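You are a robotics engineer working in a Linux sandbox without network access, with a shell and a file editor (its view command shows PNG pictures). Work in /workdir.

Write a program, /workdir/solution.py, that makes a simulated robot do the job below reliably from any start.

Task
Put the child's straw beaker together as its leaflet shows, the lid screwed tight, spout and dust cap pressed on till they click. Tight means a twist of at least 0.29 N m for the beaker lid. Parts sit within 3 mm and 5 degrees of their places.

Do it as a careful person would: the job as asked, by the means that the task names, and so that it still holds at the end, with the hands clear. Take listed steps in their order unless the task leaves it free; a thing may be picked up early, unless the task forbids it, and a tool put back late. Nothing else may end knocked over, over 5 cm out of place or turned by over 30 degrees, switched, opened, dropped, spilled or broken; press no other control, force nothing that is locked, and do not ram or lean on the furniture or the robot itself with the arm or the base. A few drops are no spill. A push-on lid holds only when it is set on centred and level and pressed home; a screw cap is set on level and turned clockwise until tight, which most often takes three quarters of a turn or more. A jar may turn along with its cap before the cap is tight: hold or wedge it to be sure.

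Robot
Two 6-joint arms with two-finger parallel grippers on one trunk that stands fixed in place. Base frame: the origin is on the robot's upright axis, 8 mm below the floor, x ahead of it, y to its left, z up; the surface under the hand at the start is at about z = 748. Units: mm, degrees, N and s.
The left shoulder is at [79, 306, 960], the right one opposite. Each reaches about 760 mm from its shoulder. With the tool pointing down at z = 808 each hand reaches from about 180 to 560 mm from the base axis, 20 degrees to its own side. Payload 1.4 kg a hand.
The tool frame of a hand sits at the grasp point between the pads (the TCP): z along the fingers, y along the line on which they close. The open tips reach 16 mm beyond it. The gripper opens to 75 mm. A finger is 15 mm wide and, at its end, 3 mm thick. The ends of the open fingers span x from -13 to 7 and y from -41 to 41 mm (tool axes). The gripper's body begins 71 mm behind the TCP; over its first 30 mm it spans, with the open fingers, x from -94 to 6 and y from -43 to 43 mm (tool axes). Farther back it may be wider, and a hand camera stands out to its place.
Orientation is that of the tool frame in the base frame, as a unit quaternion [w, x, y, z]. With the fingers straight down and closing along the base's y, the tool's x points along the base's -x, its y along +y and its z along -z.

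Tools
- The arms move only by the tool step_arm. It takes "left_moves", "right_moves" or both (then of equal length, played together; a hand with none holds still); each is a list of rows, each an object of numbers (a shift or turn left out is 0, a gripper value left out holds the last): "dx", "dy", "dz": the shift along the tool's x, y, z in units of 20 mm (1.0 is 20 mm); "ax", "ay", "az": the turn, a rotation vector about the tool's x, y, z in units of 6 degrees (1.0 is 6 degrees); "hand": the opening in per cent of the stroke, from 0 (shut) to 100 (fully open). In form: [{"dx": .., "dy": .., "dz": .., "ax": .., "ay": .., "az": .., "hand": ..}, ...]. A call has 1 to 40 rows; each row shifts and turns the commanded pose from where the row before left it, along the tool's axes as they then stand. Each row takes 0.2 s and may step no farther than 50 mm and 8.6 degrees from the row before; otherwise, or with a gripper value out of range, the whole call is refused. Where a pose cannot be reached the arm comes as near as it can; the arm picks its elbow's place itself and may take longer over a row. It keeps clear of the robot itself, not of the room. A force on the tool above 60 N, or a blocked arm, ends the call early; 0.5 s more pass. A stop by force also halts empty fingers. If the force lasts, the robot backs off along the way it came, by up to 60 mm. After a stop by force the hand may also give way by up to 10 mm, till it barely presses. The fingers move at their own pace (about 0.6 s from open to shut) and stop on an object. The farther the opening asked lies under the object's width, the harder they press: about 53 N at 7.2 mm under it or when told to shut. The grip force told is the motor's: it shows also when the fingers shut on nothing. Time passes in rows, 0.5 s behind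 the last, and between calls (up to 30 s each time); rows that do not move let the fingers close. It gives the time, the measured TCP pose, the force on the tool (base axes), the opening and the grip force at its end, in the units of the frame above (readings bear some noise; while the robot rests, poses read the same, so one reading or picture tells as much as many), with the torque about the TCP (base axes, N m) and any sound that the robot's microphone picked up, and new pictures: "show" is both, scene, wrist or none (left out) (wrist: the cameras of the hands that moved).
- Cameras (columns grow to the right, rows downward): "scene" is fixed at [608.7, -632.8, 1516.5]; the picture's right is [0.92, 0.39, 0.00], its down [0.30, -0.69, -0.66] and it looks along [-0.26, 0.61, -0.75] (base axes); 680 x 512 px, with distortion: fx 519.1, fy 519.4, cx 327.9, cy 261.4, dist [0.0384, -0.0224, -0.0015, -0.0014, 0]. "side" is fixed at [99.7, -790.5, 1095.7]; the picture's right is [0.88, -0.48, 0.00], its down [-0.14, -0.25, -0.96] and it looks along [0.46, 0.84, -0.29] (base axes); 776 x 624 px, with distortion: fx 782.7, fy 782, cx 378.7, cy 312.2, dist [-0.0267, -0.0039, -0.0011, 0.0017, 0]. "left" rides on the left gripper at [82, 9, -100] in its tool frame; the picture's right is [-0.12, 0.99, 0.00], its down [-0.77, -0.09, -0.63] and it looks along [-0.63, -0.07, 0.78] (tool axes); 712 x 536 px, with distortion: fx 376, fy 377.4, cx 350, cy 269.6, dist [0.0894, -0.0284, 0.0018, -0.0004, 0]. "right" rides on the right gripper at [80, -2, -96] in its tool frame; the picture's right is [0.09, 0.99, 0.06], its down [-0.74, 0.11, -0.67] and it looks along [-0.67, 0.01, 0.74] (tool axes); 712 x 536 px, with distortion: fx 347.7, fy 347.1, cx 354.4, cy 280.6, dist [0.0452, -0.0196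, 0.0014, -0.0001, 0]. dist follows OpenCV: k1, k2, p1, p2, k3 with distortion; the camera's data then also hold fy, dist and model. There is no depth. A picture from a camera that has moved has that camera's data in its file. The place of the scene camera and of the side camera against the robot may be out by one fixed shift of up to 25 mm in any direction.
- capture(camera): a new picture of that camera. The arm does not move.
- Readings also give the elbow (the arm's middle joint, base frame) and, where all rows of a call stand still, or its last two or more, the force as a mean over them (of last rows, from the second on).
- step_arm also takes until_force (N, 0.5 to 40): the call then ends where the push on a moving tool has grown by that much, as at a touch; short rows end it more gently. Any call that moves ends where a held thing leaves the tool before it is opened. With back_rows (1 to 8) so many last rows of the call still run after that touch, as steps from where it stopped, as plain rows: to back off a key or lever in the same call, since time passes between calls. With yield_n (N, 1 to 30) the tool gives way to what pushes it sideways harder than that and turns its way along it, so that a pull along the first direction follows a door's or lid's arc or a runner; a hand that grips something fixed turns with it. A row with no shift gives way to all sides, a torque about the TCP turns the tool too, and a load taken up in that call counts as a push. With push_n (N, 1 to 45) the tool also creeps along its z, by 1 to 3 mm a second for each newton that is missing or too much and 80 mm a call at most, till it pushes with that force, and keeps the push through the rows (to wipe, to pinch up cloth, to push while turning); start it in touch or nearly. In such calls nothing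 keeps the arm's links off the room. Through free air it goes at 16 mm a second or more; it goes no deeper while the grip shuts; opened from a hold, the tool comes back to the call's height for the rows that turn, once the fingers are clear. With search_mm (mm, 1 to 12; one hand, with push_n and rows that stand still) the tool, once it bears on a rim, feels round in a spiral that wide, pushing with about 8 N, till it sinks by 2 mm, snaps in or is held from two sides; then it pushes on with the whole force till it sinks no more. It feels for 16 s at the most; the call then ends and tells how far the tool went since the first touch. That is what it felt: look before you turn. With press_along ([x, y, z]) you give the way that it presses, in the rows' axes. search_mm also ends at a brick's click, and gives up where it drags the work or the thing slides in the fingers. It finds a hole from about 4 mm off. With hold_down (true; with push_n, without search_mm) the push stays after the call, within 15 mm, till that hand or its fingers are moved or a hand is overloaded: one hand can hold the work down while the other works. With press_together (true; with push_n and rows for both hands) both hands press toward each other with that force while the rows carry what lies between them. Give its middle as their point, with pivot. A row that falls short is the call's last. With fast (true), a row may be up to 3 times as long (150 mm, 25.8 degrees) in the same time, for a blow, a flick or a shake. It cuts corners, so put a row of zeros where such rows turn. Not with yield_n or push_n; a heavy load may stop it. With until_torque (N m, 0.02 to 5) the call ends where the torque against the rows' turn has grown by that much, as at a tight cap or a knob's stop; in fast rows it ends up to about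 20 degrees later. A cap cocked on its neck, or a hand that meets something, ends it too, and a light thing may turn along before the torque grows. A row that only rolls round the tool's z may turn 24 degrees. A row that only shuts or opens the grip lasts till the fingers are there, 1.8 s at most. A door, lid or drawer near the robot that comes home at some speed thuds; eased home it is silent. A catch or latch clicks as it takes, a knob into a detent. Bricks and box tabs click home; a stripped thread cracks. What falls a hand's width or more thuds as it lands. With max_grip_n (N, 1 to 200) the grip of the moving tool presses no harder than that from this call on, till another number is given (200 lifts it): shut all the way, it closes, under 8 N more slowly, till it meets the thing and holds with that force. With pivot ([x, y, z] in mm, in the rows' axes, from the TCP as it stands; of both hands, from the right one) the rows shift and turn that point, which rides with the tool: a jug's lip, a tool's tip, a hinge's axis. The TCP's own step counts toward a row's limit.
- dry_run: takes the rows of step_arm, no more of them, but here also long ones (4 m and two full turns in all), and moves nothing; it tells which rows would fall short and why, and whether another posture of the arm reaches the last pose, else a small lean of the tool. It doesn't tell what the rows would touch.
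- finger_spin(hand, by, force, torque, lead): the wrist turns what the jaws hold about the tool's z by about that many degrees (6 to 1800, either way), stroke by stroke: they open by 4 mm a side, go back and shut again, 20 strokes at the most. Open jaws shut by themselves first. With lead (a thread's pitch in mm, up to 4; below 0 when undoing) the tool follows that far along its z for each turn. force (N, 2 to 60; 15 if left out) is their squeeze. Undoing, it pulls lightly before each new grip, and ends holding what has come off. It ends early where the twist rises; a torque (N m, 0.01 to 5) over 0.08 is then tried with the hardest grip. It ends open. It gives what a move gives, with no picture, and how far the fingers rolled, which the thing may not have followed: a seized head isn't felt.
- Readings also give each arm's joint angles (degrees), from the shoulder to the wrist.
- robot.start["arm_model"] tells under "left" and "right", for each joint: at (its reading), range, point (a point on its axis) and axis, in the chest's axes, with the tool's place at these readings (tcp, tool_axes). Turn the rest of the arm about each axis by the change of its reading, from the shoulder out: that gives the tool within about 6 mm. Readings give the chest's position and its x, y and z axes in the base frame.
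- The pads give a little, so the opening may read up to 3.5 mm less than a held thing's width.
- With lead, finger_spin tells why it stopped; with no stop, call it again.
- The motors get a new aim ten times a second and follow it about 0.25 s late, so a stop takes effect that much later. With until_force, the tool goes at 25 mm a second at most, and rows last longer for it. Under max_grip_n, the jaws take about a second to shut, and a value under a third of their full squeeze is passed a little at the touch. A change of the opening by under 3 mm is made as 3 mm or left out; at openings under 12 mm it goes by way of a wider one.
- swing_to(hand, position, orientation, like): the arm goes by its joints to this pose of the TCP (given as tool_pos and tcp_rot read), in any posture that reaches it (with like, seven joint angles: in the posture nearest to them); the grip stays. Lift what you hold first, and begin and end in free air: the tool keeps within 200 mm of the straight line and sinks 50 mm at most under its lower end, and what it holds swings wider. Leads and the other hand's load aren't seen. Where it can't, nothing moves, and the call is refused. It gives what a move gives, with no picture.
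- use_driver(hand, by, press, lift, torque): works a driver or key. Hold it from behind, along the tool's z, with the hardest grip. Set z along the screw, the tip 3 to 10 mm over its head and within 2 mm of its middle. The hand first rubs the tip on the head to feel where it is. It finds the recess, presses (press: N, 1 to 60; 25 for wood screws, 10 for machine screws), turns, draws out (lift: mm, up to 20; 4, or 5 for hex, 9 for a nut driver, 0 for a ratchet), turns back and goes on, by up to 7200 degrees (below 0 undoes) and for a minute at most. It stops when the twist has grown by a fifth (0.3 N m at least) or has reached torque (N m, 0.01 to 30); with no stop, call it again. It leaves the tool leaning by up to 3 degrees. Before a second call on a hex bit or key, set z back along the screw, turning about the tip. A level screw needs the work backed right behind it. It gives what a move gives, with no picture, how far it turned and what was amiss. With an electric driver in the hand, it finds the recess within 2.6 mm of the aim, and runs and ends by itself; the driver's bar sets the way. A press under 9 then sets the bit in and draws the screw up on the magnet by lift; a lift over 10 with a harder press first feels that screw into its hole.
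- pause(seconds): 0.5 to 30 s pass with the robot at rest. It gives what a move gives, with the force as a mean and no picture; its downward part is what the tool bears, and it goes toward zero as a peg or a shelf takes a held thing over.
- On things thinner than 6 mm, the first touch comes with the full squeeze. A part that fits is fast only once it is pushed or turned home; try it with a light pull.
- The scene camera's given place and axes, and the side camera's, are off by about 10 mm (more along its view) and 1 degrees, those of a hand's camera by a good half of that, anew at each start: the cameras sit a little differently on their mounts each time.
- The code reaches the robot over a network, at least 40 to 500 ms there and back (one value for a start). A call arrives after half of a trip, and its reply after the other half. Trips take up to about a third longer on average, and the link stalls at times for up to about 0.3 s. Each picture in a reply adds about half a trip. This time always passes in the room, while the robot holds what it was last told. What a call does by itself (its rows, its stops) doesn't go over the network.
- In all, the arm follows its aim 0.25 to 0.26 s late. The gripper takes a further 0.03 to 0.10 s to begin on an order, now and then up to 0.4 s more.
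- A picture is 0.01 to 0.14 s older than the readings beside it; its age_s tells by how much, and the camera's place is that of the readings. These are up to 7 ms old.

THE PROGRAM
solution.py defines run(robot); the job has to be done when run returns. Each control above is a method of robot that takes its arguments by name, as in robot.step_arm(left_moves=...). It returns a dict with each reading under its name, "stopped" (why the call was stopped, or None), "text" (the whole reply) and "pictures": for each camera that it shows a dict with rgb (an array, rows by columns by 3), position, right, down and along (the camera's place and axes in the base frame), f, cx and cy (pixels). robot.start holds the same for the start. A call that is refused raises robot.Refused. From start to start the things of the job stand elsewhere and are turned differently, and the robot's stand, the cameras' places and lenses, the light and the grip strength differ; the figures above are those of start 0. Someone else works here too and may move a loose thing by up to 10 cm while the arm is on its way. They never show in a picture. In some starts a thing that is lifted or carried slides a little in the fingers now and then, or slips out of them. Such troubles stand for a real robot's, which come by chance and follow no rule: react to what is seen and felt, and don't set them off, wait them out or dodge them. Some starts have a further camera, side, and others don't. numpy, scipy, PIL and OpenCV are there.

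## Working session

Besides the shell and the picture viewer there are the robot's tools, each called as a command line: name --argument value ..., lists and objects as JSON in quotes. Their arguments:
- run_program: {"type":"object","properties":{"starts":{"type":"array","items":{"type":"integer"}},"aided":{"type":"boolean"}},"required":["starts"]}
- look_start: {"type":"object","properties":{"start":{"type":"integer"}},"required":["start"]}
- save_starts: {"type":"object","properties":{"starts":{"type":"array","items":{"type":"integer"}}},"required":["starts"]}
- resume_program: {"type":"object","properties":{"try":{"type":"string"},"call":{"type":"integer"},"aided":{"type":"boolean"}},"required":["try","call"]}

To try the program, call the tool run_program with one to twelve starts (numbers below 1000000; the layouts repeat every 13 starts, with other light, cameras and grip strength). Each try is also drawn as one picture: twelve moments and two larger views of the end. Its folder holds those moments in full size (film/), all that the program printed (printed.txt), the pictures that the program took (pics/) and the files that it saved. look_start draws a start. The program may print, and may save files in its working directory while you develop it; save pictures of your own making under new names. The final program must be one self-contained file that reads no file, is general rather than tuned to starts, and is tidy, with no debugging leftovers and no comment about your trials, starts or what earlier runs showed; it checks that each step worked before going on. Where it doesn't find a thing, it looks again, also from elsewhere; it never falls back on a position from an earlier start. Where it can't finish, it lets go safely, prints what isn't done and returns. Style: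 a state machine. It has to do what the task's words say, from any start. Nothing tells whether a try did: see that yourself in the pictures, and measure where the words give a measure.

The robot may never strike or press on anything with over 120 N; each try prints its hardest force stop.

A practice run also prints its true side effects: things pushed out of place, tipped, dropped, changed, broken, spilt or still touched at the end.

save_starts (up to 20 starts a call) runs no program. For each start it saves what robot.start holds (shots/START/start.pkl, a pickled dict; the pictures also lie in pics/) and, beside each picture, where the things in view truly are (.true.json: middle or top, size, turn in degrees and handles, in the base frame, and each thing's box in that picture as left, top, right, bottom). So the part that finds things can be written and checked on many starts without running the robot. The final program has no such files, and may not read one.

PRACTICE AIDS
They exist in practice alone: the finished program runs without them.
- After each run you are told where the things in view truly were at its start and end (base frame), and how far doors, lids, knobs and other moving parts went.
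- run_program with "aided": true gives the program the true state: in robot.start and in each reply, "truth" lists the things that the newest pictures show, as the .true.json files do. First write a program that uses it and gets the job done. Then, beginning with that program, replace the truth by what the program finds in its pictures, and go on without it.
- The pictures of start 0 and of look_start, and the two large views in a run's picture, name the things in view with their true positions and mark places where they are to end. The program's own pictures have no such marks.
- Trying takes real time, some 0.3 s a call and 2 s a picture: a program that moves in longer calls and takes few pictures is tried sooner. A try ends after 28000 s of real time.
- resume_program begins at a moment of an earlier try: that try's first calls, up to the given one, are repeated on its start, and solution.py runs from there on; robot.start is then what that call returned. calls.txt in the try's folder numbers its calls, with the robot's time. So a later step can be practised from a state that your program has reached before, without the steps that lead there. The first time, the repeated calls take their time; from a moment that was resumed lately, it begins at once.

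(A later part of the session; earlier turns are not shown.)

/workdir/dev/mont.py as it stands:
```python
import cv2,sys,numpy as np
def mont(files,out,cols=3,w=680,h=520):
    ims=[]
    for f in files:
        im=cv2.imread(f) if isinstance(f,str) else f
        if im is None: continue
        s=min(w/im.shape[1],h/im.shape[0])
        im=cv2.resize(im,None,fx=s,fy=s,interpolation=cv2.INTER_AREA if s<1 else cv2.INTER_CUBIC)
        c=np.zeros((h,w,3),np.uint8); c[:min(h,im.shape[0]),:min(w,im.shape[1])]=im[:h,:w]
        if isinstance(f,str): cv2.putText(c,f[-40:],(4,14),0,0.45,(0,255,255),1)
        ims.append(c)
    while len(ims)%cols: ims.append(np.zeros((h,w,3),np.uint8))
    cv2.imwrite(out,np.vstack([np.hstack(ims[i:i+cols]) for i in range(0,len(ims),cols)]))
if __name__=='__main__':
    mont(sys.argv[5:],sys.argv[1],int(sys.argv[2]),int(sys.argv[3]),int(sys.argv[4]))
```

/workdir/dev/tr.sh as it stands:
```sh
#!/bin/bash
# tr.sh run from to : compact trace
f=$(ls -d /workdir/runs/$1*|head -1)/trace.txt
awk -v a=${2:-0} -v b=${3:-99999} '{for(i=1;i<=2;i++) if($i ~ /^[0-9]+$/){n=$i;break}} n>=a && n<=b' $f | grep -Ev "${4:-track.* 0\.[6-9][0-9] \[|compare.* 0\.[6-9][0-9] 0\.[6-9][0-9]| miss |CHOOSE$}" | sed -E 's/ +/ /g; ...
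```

run_program --starts '[18,17,19,20,21,22,23]'

```text
start 18: the program ran to its end; ended at 1065 s after 432 calls; force stops 0; side effects: straw cup lid is still touched; picture: runs/030_start18/film.png
truly, at the start (base frame, mm): straw beaker body middle [507.0, 28.0, 793.0], turned 53.0 degrees; handle ring middle [610.0, 296.0, 767.0], turned -5.0 degrees; fruit strainer middle [398.0, 316.0, 776.0], turned -15.0 degrees; sealing ring middle [475.0, 143.0, 763.0], turned -30.0 degrees; straw middle [627.0, -317.0, 810.0], turned 20.0 degrees; beaker lid middle [443.0, -158.0, 766.0], turned 115.0 degrees; spout middle [585.0, -391.0, 762.0], turned 15.0 degrees; dust cap middle [458.0, -364.0, 775.0], turned 61.0 degrees; straw board middle [549.0, -277.0, 766.0], turned -85.0 degrees; drying board middle [528.0, 215.0, 777.0], turned -81.0 degrees
truly, at the end (base frame, mm): straw beaker body middle [317.0, 416.0, 941.0], turned -99.0 degrees; handle ring middle [314.0, 416.0, 946.0], turned 108.0 degrees; fruit strainer middle [307.0, 417.0, 966.0], turned 126.0 degrees; straw middle [627.0, -317.0, 810.0], turned 20.0 degrees; beaker lid middle [296.0, 417.0, 990.0], turned -28.0 degrees; spout middle [585.0, -391.0, 762.0], turned 15.0 degrees; dust cap middle [458.0, -364.0, 775.0], turned 61.0 degrees; straw board middle [549.0, -277.0, 766.0], turned -85.0 degrees; drying board middle [528.0, 215.0, 777.0], turned -81.0 degrees
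SETBACK 335 CHOOSE (4): the beaker body can't be put down as it is held
SETBACK 368 CHOOSE (4): the beaker body can't be put down as it is held
SETBACK 400 CHOOSE (4): the beaker body can't be put down as it is held
SETBACK 432 CHOOSE (4): the beaker body can't be put down as it is held
END 432 cpu=192 ["the straw isn't fitted"]

start 17: the program ran to its end; ended at 1914 s after 698 calls; force stops 0; side effects: none; picture: runs/030_start17/film.png
truly, at the start (base frame, mm): straw beaker body middle [520.0, -122.0, 787.0], turned 117.0 degrees; handle ring middle [718.0, 142.0, 775.0], turned -97.0 degrees; fruit strainer middle [644.0, 196.0, 773.0], turned 91.0 degrees; sealing ring middle [535.0, 86.0, 761.0], turned 52.0 degrees; straw middle [476.0, -437.0, 802.0], turned 78.0 degrees; beaker lid middle [561.0, -372.0, 764.0], turned 90.0 degrees; spout middle [490.0, -354.0, 759.0], turned 75.0 degrees; dust cap middle [358.0, -314.0, 772.0], turned -15.0 degrees; straw board middle [460.0, -371.0, 764.0], turned -114.0 degrees
truly, at the end (base frame, mm): straw beaker body middle [438.0, -111.0, 787.0], turned 91.0 degrees; handle ring middle [437.0, -111.0, 793.0], turned 75.0 degrees; fruit strainer middle [437.0, -112.0, 811.0], turned -73.0 degrees; sealing ring middle [437.0, -111.0, 834.0], turned -91.0 degrees; straw middle [437.0, -111.0, 806.0], turned 117.0 degrees; beaker lid middle [438.0, -111.0, 834.0], turned 111.0 degrees; spout middle [438.0, -111.0, 862.0], turned -106.0 degrees; dust cap middle [438.0, -111.0, 865.0], turned -90.0 degrees; straw board middle [460.0, -371.0, 764.0], turned -114.0 degrees
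SETBACK 305 SET_ON (2): the sealing ring doesn't go on
END 698 cpu=355 []

start 19: the program ran to its end; ended at 1364 s after 586 calls; force stops 0; side effects: none; picture: runs/030_start19/film.png
truly, at the start (base frame, mm): straw beaker body middle [497.0, -83.0, 784.0], turned -50.0 degrees; handle ring middle [390.0, 235.0, 768.0], turned -15.0 degrees; fruit strainer middle [423.0, 300.0, 769.0], turned 25.0 degrees; sealing ring middle [412.0, 143.0, 756.0], turned 128.0 degrees; straw middle [491.0, -385.0, 801.0], turned 165.0 degrees; beaker lid middle [466.0, -285.0, 759.0], turned -108.0 degrees; spout middle [531.0, -350.0, 755.0], turned 165.0 degrees; dust cap middle [352.0, -369.0, 768.0], turned 134.0 degrees; straw board middle [450.0, -334.0, 759.0], turned -95.0 degrees; drying board middle [486.0, 184.0, 769.0], turned -106.0 degrees
truly, at the end (base frame, mm): straw beaker body middle [359.0, -12.0, 784.0], turned -166.0 degrees; handle ring middle [359.0, -12.0, 790.0], turned -76.0 degrees; fruit strainer middle [359.0, -12.0, 809.0], turned -90.0 degrees; sealing ring middle [359.0, -11.0, 834.0], turned -81.0 degrees; straw middle [359.0, -11.0, 804.0], turned -97.0 degrees; beaker lid middle [359.0, -12.0, 835.0], turned 28.0 degrees; spout middle [359.0, -12.0, 863.0], turned -159.0 degrees; dust cap middle [359.0, -12.0, 867.0], turned -179.0 degrees; straw board middle [450.0, -334.0, 759.0], turned -95.0 degrees; drying board middle [486.0, 184.0, 769.0], turned -106.0 degrees
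SETBACK 527 PRESS (6): the dust cap doesn't click home
END 586 cpu=256 []

start 20: the program ran to its end; ended at 1205 s after 522 calls; force stops 0; side effects: none; picture: runs/030_start20/film.png
truly, at the start (base frame, mm): straw beaker body middle [471.0, 115.0, 791.0], turned -128.0 degrees; handle ring middle [525.0, 361.0, 767.0], turned -178.0 degrees; fruit strainer middle [445.0, 455.0, 776.0], turned 40.0 degrees; sealing ring middle [376.0, 287.0, 764.0], turned -136.0 degrees; straw middle [565.0, -189.0, 807.0], turned 160.0 degrees; beaker lid middle [591.0, -44.0, 767.0], turned -160.0 degrees; spout middle [516.0, -142.0, 763.0], turned -50.0 degrees; dust cap middle [491.0, -251.0, 775.0], turned 176.0 degrees; drying board middle [439.0, 342.0, 777.0], turned -94.0 degrees; straw board middle [489.0, -135.0, 767.0], turned -90.0 degrees
truly, at the end (base frame, mm): straw beaker body middle [368.0, 36.0, 791.0], turned -148.0 degrees; handle ring middle [369.0, 37.0, 797.0], turned -28.0 degrees; beaker lid middle [368.0, 36.0, 841.0], turned -102.0 degrees; spout middle [368.0, 36.0, 869.0], turned -65.0 degrees; dust cap middle [368.0, 36.0, 873.0], turned -140.0 degrees; drying board middle [438.0, 342.0, 777.0], turned -94.0 degrees; straw board middle [489.0, -135.0, 767.0], turned -90.0 degrees
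SETBACK 429 SET_ON (6): the dust cap isn't seen in the fingers
END 522 cpu=226 []

start 21: the program ran to its end; ended at 1256 s after 506 calls; force stops 0; side effects: none; picture: runs/030_start21/film.png
truly, at the start (base frame, mm): straw beaker body middle [533.0, 87.0, 794.0], turned -176.0 degrees; handle ring middle [530.0, 361.0, 779.0], turned -63.0 degrees; fruit strainer middle [573.0, -272.0, 780.0], turned 45.0 degrees; sealing ring middle [362.0, 240.0, 768.0], turned 39.0 degrees; straw middle [614.0, -236.0, 810.0], turned -80.0 degrees; beaker lid middle [595.0, -60.0, 771.0], turned 102.0 degrees; spout middle [393.0, -283.0, 760.0], turned -177.0 degrees; dust cap middle [325.0, 396.0, 779.0], turned -174.0 degrees; drying board middle [418.0, 295.0, 780.0], turned -91.0 degrees; straw board middle [542.0, -182.0, 771.0], turned -68.0 degrees
truly, at the end (base frame, mm): straw beaker body middle [382.0, 32.0, 794.0], turned 53.0 degrees; handle ring middle [382.0, 31.0, 800.0], turned -161.0 degrees; fruit strainer middle [383.0, 33.0, 818.0], turned -130.0 degrees; sealing ring middle [383.0, 33.0, 841.0], turned 47.0 degrees; straw middle [382.0, 32.0, 813.0], turned -44.0 degrees; beaker lid middle [382.0, 32.0, 841.0], turned 71.0 degrees; spout middle [382.0, 32.0, 868.0], turned -87.0 degrees; dust cap middle [382.0, 32.0, 872.0], turned 76.0 degrees; drying board middle [418.0, 295.0, 780.0], turned -91.0 degrees; straw board middle [542.0, -182.0, 771.0], turned -68.0 degrees
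END 506 cpu=245 []

start 22: the program ran to its end; ended at 1104 s after 459 calls; force stops 0; side effects: straw cup straw is still touched; picture: runs/030_start22/film.png
truly, at the start (base frame, mm): straw beaker body middle [430.0, 206.0, 788.0], turned -175.0 degrees; handle ring middle [470.0, 502.0, 770.0], turned 8.0 degrees; fruit strainer middle [501.0, -161.0, 771.0], turned 136.0 degrees; sealing ring middle [299.0, 380.0, 758.0], turned -100.0 degrees; straw middle [518.0, -103.0, 805.0], turned -140.0 degrees; beaker lid middle [576.0, -7.0, 761.0], turned -134.0 degrees; spout middle [445.0, -256.0, 749.0], turned -34.0 degrees; dust cap middle [294.0, 552.0, 770.0], turned -104.0 degrees; drying board middle [353.0, 451.0, 772.0], turned -82.0 degrees; straw board middle [444.0, -39.0, 761.0], turned -76.0 degrees
truly, at the end (base frame, mm): straw beaker body middle [306.0, 114.0, 788.0], turned -134.0 degrees; handle ring middle [307.0, 116.0, 794.0], turned -44.0 degrees; fruit strainer middle [307.0, 115.0, 814.0], turned 166.0 degrees; straw middle [309.0, 117.0, 933.0], turned -100.0 degrees; beaker lid middle [306.0, 114.0, 841.0], turned 79.0 degrees; spout middle [445.0, -256.0, 749.0], turned -34.0 degrees; dust cap middle [294.0, 552.0, 770.0], turned -104.0 degrees; drying board middle [353.0, 451.0, 772.0], turned -82.0 degrees; straw board middle [444.0, -39.0, 761.0], turned -76.0 degrees; beaker leaflet middle [695.0, 261.0, 869.0], turned -83.0 degrees
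SETBACK 61 PICK (0): the beaker body isn't seen where it should be
SETBACK 389 SET_ON (4): there is no free way for the left arm
SETBACK 424 SET_ON (4): there is no free way for the left arm
SETBACK 459 SET_ON (4): there is no free way for the left arm
END 459 cpu=240 ["the straw isn't fitted"]

start 23: the program ran to its end; ended at 1304 s after 574 calls; force stops 0; side effects: none; picture: runs/030_start23/film.png
truly, at the start (base frame, mm): straw beaker body middle [486.0, 47.0, 778.0], turned -67.0 degrees; handle ring middle [553.0, 395.0, 762.0], turned -167.0 degrees; fruit strainer middle [357.0, 414.0, 764.0], turned 174.0 degrees; sealing ring middle [405.0, 254.0, 752.0], turned 115.0 degrees; straw middle [576.0, -197.0, 794.0], turned 40.0 degrees; beaker lid middle [509.0, -119.0, 754.0], turned 91.0 degrees; spout middle [419.0, -99.0, 751.0], turned -30.0 degrees; dust cap middle [576.0, -254.0, 763.0], turned -115.0 degrees; drying board middle [459.0, 312.0, 764.0], turned -88.0 degrees; straw board middle [490.0, -171.0, 755.0], turned -75.0 degrees
truly, at the end (base frame, mm): straw beaker body middle [369.0, 30.0, 778.0], turned 11.0 degrees; handle ring middle [369.0, 30.0, 784.0], turned -145.0 degrees; fruit strainer middle [369.0, 30.0, 802.0], turned 127.0 degrees; straw middle [369.0, 31.0, 797.0], turned 59.0 degrees; beaker lid middle [369.0, 30.0, 826.0], turned 65.0 degrees; spout middle [369.0, 30.0, 853.0], turned -90.0 degrees; dust cap middle [369.0, 30.0, 856.0], turned -50.0 degrees; drying board middle [459.0, 312.0, 764.0], turned -88.0 degrees; straw board middle [490.0, -171.0, 755.0], turned -75.0 degrees
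SETBACK 178 CHOOSE (2): the sealing ring isn't found
END 574 cpu=240 []
```

```bash
cd /workdir; python3 dev/st.py 030
```

```text
030_start17 | 58 body r c3 p0 put | 78 ring l c105 p40 h d0.2,-2 s0.5,0.7 | 112 stra l c15 p30 h d0.7,0! d1.1,-2 s1.1,0.2 | 153 seal l c23 p30 h d0.6,1! d0.7,1! h h d1.3,1! d1.6,1! h h d0.6,2! d1.1,1! h h d1.2,1! d0.8,1! h h h d0.5,-2 d0.3,-2 h h d0.7,1! d0.7,1! h h d1.4,1! d3.0,1! h h d0.8,-1! d0.8,-1! h <<305 SET_ON (2): the sealing ring doesn't go on>> h h h d0.9,2! d1.4,1! h h h h d0.5,-2 s1.0,0.5 | 396 lid r c18 p0 h d2.0,-4 s0.1,3.9 scr s0.3,2.3 s0.6,1.1 s0.6,-0.1 tig tw5:0.74 put | 512 stra r c17 p10 h d0.9,-3 s0.7,0.9 | 549 spou r c93 p80 h h d1.4,-7 s0.3,2.2 pre 12 20 28 !heard: snap 36 | 621 cap r c2 p0 h h h d0.2,-1! d0.9,-4 s1.2,0.4 pre 12 20 28 36 !heard: snap 44 LOW 91than0.37 96than0.44 102than0.40 

030_start18 | 58 body l c11 p20 put | 77 ring l c72 p50 h d2.3,-7 s0.9,0.6 | 108 stra l c7 p20 h h h d1.7,-0! d2.2,-0! h h d0.4,-2 s1.0,0.1 | 170 seal l c10 p10 h d0.7,-2 s1.4,0.3 | 203 lid r c14 p10 h h d1.0,-2 d1.3,-4 s0.4,5.4 scr s0.8,4.3 s0.6,2.4 s0.7,0.6 s1.3,0.0 tig tw5:0.7 <<335 CHOOSE (4): the beaker body can't be put down as it is hel>> <<368 CHOOSE (4): the beaker body can't be put down as it is hel>> <<400 CHOOSE (4): the beaker body can't be put down as it is hel>> <<432 CHOOSE (4): the beaker body can't be put down as it is hel>> LOW  

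030_start19 | 58 body r c3 p10 put | 88 ring l c10 p0 h h d2.0,-6 s0.8,1.9 | 128 stra l c2 p0 h d0.5,-0! d0.5,-0! h h d1.5,-2 s0.5,-0.6,t3 | 176 seal l c9 p0 h d0.6,-2 s1.6,0.8 | 208 lid r c13 p0 h h h h h d1.9,-5 s0.2,4.1 scr s1.4,2.7 s0.9,1.2 s0.8,-0.3 tig tw4:0.7 put | 361 stra r c20 p20 h h d0.8,-4 s0.4,0.2 | 398 spou r c80 p60 h h d2.5,-7 s0.8,0.9 pre 12 20 !heard: snap 28 | 452 cap r c2 p10 h h h d0.6,-4 s1.2,1.0 pre 12 20 28 36 44 50 55 <<527 PRESS (6): the dust cap doesn't click home>> ref | 527 cap r c2 p10 h d0.8,-1! d0.3,-3 s1.2,1.0 pre 12 20 28 36 44 !heard: snap 50 LOW  

030_start20 | 58 body l c3 p0 put | 74 ring l c60 p50 h h d1.7,-7 s0.8,0.6 | 110 stra l c1 p0 h d0.9,-1! d0.9,-1! h h d0.8,-3 s0.5,0.3 | 159 seal l c9 p0 h h d1.0,-2 s1.1,0.1 | 197 lid r c36 p30 h d2.1,-4 s0.2,5.2 scr s0.6,2.7 s0.4,1.3 s1.0,-0.0 tig tw17:0.05 tw5:0.62 put | 327 stra r c23 p20 h d0.7,-4 s0.4,0.1 | 364 spou r c90 p80 h d2.1,-8 s0.9,1.6 pre !heard: snap 12 | 413 cap r c7 p20 <<429 SET_ON (6): the dust cap isn't seen in the fingers>> h h d0.7,-2 s0.5,1.1 pre 12 20 28 36 44 !heard: snap 50 LOW 429tdus0.32 

030_start21 | 58 body l c8 p20 put | 75 ring l c5 p10 h d1.2,-4 s0.7,0.7 | 103 stra r c4 p0 h d0.6,-3 s0.6,-0.3 | 138 seal l c9 p0 h d1.0,-1! d0.9,-1! h h d0.5,-4 s1.3,0.4 | 181 lid r c40 p30 h h d1.8,-5 s0.2,4.9 scr s0.4,3.2 s0.4,1.7 s0.5,0.6 tig tw17:-0.01 tw9:0.65 put | 324 stra r c26 p20 h d0.7,-3 s0.4,-1.0 | 371 spou r c67 p60 h d2.0,-6 s0.5,0.8 pre 12 !heard: snap 20 | 421 cap l c3 p10 h h h h h h d0.3,-3 s0.6,1.3 pre 12 20 28 36 44 !heard: snap 50 LOW 341tstr0.41 

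030_start22 | 58 body l c2 p0 <<61 PICK (0): the beaker body isn't seen where it should be>> | 118 body l c3 p0 put | 136 ring l c22 p10 h d2.6,-6 s0.4,0.5 | 165 stra r c6 p10 h d0.4,-2 s0.4,-0.9 | 207 seal l c10 p10 h d1.9,-4 s1.4,0.3 | 241 lid r c29 p30 h h h d1.1,-6 s0.5,4.9 scr s0.3,1.8 s0.8,0.3 s1.1,-0.6 tig tw13:0.8 put | 372 stra r c22 p20 <<389 SET_ON (4): there is no free way for the left arm>> <<424 SET_ON (4): there is no free way for the left arm>> <<459 SET_ON (4): there is no free way for the left arm>> LOW 61tbea0.03 

030_start23 | 58 body l c3 p10 put | 77 ring l c8 p20 h d2.0,-4 s1.0,0.6 | 108 stra l c2 p0 h d3.0,-6 h h h h h d2.3,-4 s1.1,0.3 <<178 CHOOSE (2): the sealing ring isn't found>> | 237 seal l c9 p0 h h d0.4,-1! d0.5,-1! h h d0.6,-2 s1.5,0.2 | 282 lid r c18 p0 h d1.8,-1! d1.2,-3 s1.2,4.4 scr s0.9,2.7 s1.4,1.6 s1.2,-0.7 tig tw5:0.75 put | 399 stra r c21 p20 h d1.0,-6 s0.1,0.3 | 434 spou r c70 p50 h h d1.6,-6 s0.8,0.4 pre !heard: snap 12 | 488 cap r c2 p10 h h h d0.6,-3 s0.5,1.4 pre 12 20 28 36 !heard: snap 44 LOW 282tbea0.30 
```

```bash
cd /workdir && for s in 19 20 21; do grep -h " push " runs/030_start$s/trace.txt | sed -E 's/ +/ /g' | tr '\n' ';'; echo; done; dev/tr.sh 030_start17 153 396 | grep -oE "rel \[[^]]* -?[0-2]\.[0-9]? ?\]" | tr '\n' ' '; dev/tr.sh 030_start20 420 430 xxx; R=runs/030_start19; ls $R/t*ccap* | tr '\n' ' '; python3 dev/mont.py /tmp/m.jpg 4 400 400 $(ls $R/t*ccap* | sed -n '11,12p') runs/030_start20/t429_tcap0.jpg runs/030_start20/t429_tcap1.jpg
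```

```text
 445 push 12 [-0.3 -1.1 9.8] [-2.2 -4.2 44.6] 9.5; 446 push 20 [ 0.3 -0. 18.1] [-2.1 -4.7 43.3] 9.5; 447 push 28 [ 0.2 -0.5 25. ] [-0.2 -6.8 38.2] 9.5; 516 push 12 [ 0. -0.2 8.7] [ -1.2 -11.4 62.1] 0.0; 517 push 20 [-0.4 -0.1 17.9] [ -0.3 -14.5 59.8] 0.0; 518 push 28 [ 0.4 -0.6 24.2] [ 1.3 -17.1 54.6] 0.0; 519 push 36 [ 1.6 1.2 32. ] [ 2.1 -17.7 52.3] 0.0; 520 push 44 [ 1.3 0.6 40.4] [ 1.9 -18.8 50.7] 0.0; 521 push 50 [ 1.2 -0.1 46.1] [ 2.2 -19.5 49.7] 0.0; 522 push 55 [ 1.6 0.9 51.8] [ 2.4 -19.7 48.7] 0.0; 573 push 12 [0.4 0.4 9.9] [-0.9 -9. 62.4] 0.0; 574 push 20 [ 0. -0. 18.3] [ -0.9 -12.4 60.1] 0.0; 575 push 28 [ 0.4 -0.1 26.1] [ 1.3 -13.9 54.8] 0.0; 576 push 36 [ 1.8 1.6 34.3] [ 1.5 -15.2 52.4] 0.0; 577 push 44 [ 1.5 0.8 40.7] [ 1.7 -16.2 51. ] 0.0; 578 push 50 [ 1.6 -0. 47.4] [ 1.2 -14.8 49.2] 0.0;
 408 push 12 [ 0.9 -0.1 10. ] [ 1.1 -1.6 42.3] 8.4; 509 push 12 [ 0.8 -0.8 11.5] [ 9.6 -6.3 61.6] 0.0; 510 push 20 [ 0.1 -0.9 19.4] [10.8 -8.2 59.4] 0.0; 511 push 28 [ 0.4 -0.7 25.9] [ 11.7 -11.5 54.9] 0.0; 512 push 36 [ 0.7 -0.3 33.1] [ 12.1 -12.9 51.9] 0.0; 513 push 44 [ 1.6 -0.3 40.6] [ 12.4 -13.8 50.8] 0.0; 514 push 50 [ 2.5 0.9 47. ] [ 12.3 -14.1 49.8] 0.0;
 415 push 12 [ 0.1 -0.2 10.2] [ 5.5 -1.4 42.5] 8.7; 416 push 20 [ 0.3 -0.3 18.1] [ 6.3 -0.7 40.4] 8.7; 493 push 12 [ 1.2 -0.2 10.1] [13.2 -2.5 58.5] 0.0; 494 push 20 [-0.1 0.5 18.8] [14.7 -2.1 56.6] 0.0; 495 push 28 [-0.4 -0.5 25.3] [16.4 0.4 51.5] 0.0; 496 push 36 [ 1.1 -1. 32.4] [17.5 0.4 49.5] 0.0; 497 push 44 [ 0.3 -1.3 42.2] [18.1 0.7 47.9] 0.0; 498 push 50 [ 0.3 -2. 46.1] [18.1 0.7 47.1] 0.0;
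rel [0.4 -0.4 0.9] rel [-0.4 -0.6 0.6] rel [-0.9 -0.9 1. ] rel [-1. -1.2 0.9] rel [0.1 -0.6 2.2] rel [-0.2 -1.1 0.8] rel [-1.2 -0.2 0.9] rel [-0.8 0.2 1.3] rel [0.3 0.4 -1.6] rel [0.3 0.1 -1.6] rel [0.6 0.4 1.1] rel [0.6 0.3 1. ] rel [-1.2 -0.7 0.9] rel [-2.1 -2.1 1.1] rel [0.2 0.8 -1.4] rel [-0.1 0.8 -1.3] rel [-0.9 0.2 2.4] rel [-1.3 -0.4 0.9] rel [0.1 0.5 -1.8]  421 grasp [0.7 -0.5 1. 0.2 -0.1 -0. ]; 422 width 39.9 43.0; 424 track dust cap 0.52 [1.1 0.2 -0.6 -0.1 0.5 0. ];
== 424 SET_ON; 429 track body 0.67 [0.4 1.5 -0.1 1.6 -0.6 -2. ]; 429 track body 0.71 [0.3 -0.1 -1.5 -0.6 0.5 0.1]; 429 track dust cap 0.32 [0. 0. 0. 0. 0. 0.]; 429 track dust cap 0.32 [0. 0. 0. 0. 0. 0.];
SETBACK 429 SET_ON (6): the dust cap isn't seen in the fingers;
== 429 RECOVER;
runs/030_start19/t467_ccap0.jpg runs/030_start19/t467_ccap1.jpg runs/030_start19/t476_ccap0.jpg runs/030_start19/t476_ccap1.jpg runs/030_start19/t485_ccap0.jpg runs/030_start19/t485_ccap1.jpg runs/030_start19/t498_ccap0.jpg runs/030_start19/t498_ccap1.jpg runs/030_start19/t501_ccap0.jpg runs/030_start19/t501_ccap1.jpg runs/030_start19/t507_ccap0.jpg runs/030_start19/t507_ccap1.jpg runs/030_start19/t540_ccap0.jpg runs/030_start19/t540_ccap1.jpg runs/030_start19/t549_ccap0.jpg runs/030_start19/t549_ccap1.jpg runs/030_start19/t552_ccap0.jpg runs/030_start19/t552_ccap1.jpg runs/030_start19/t555_ccap0.jpg runs/030_start19/t555_ccap1.jpg runs/030_start19/t561_ccap0.jpg runs/030_start19/t561_ccap1.jpg 
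```

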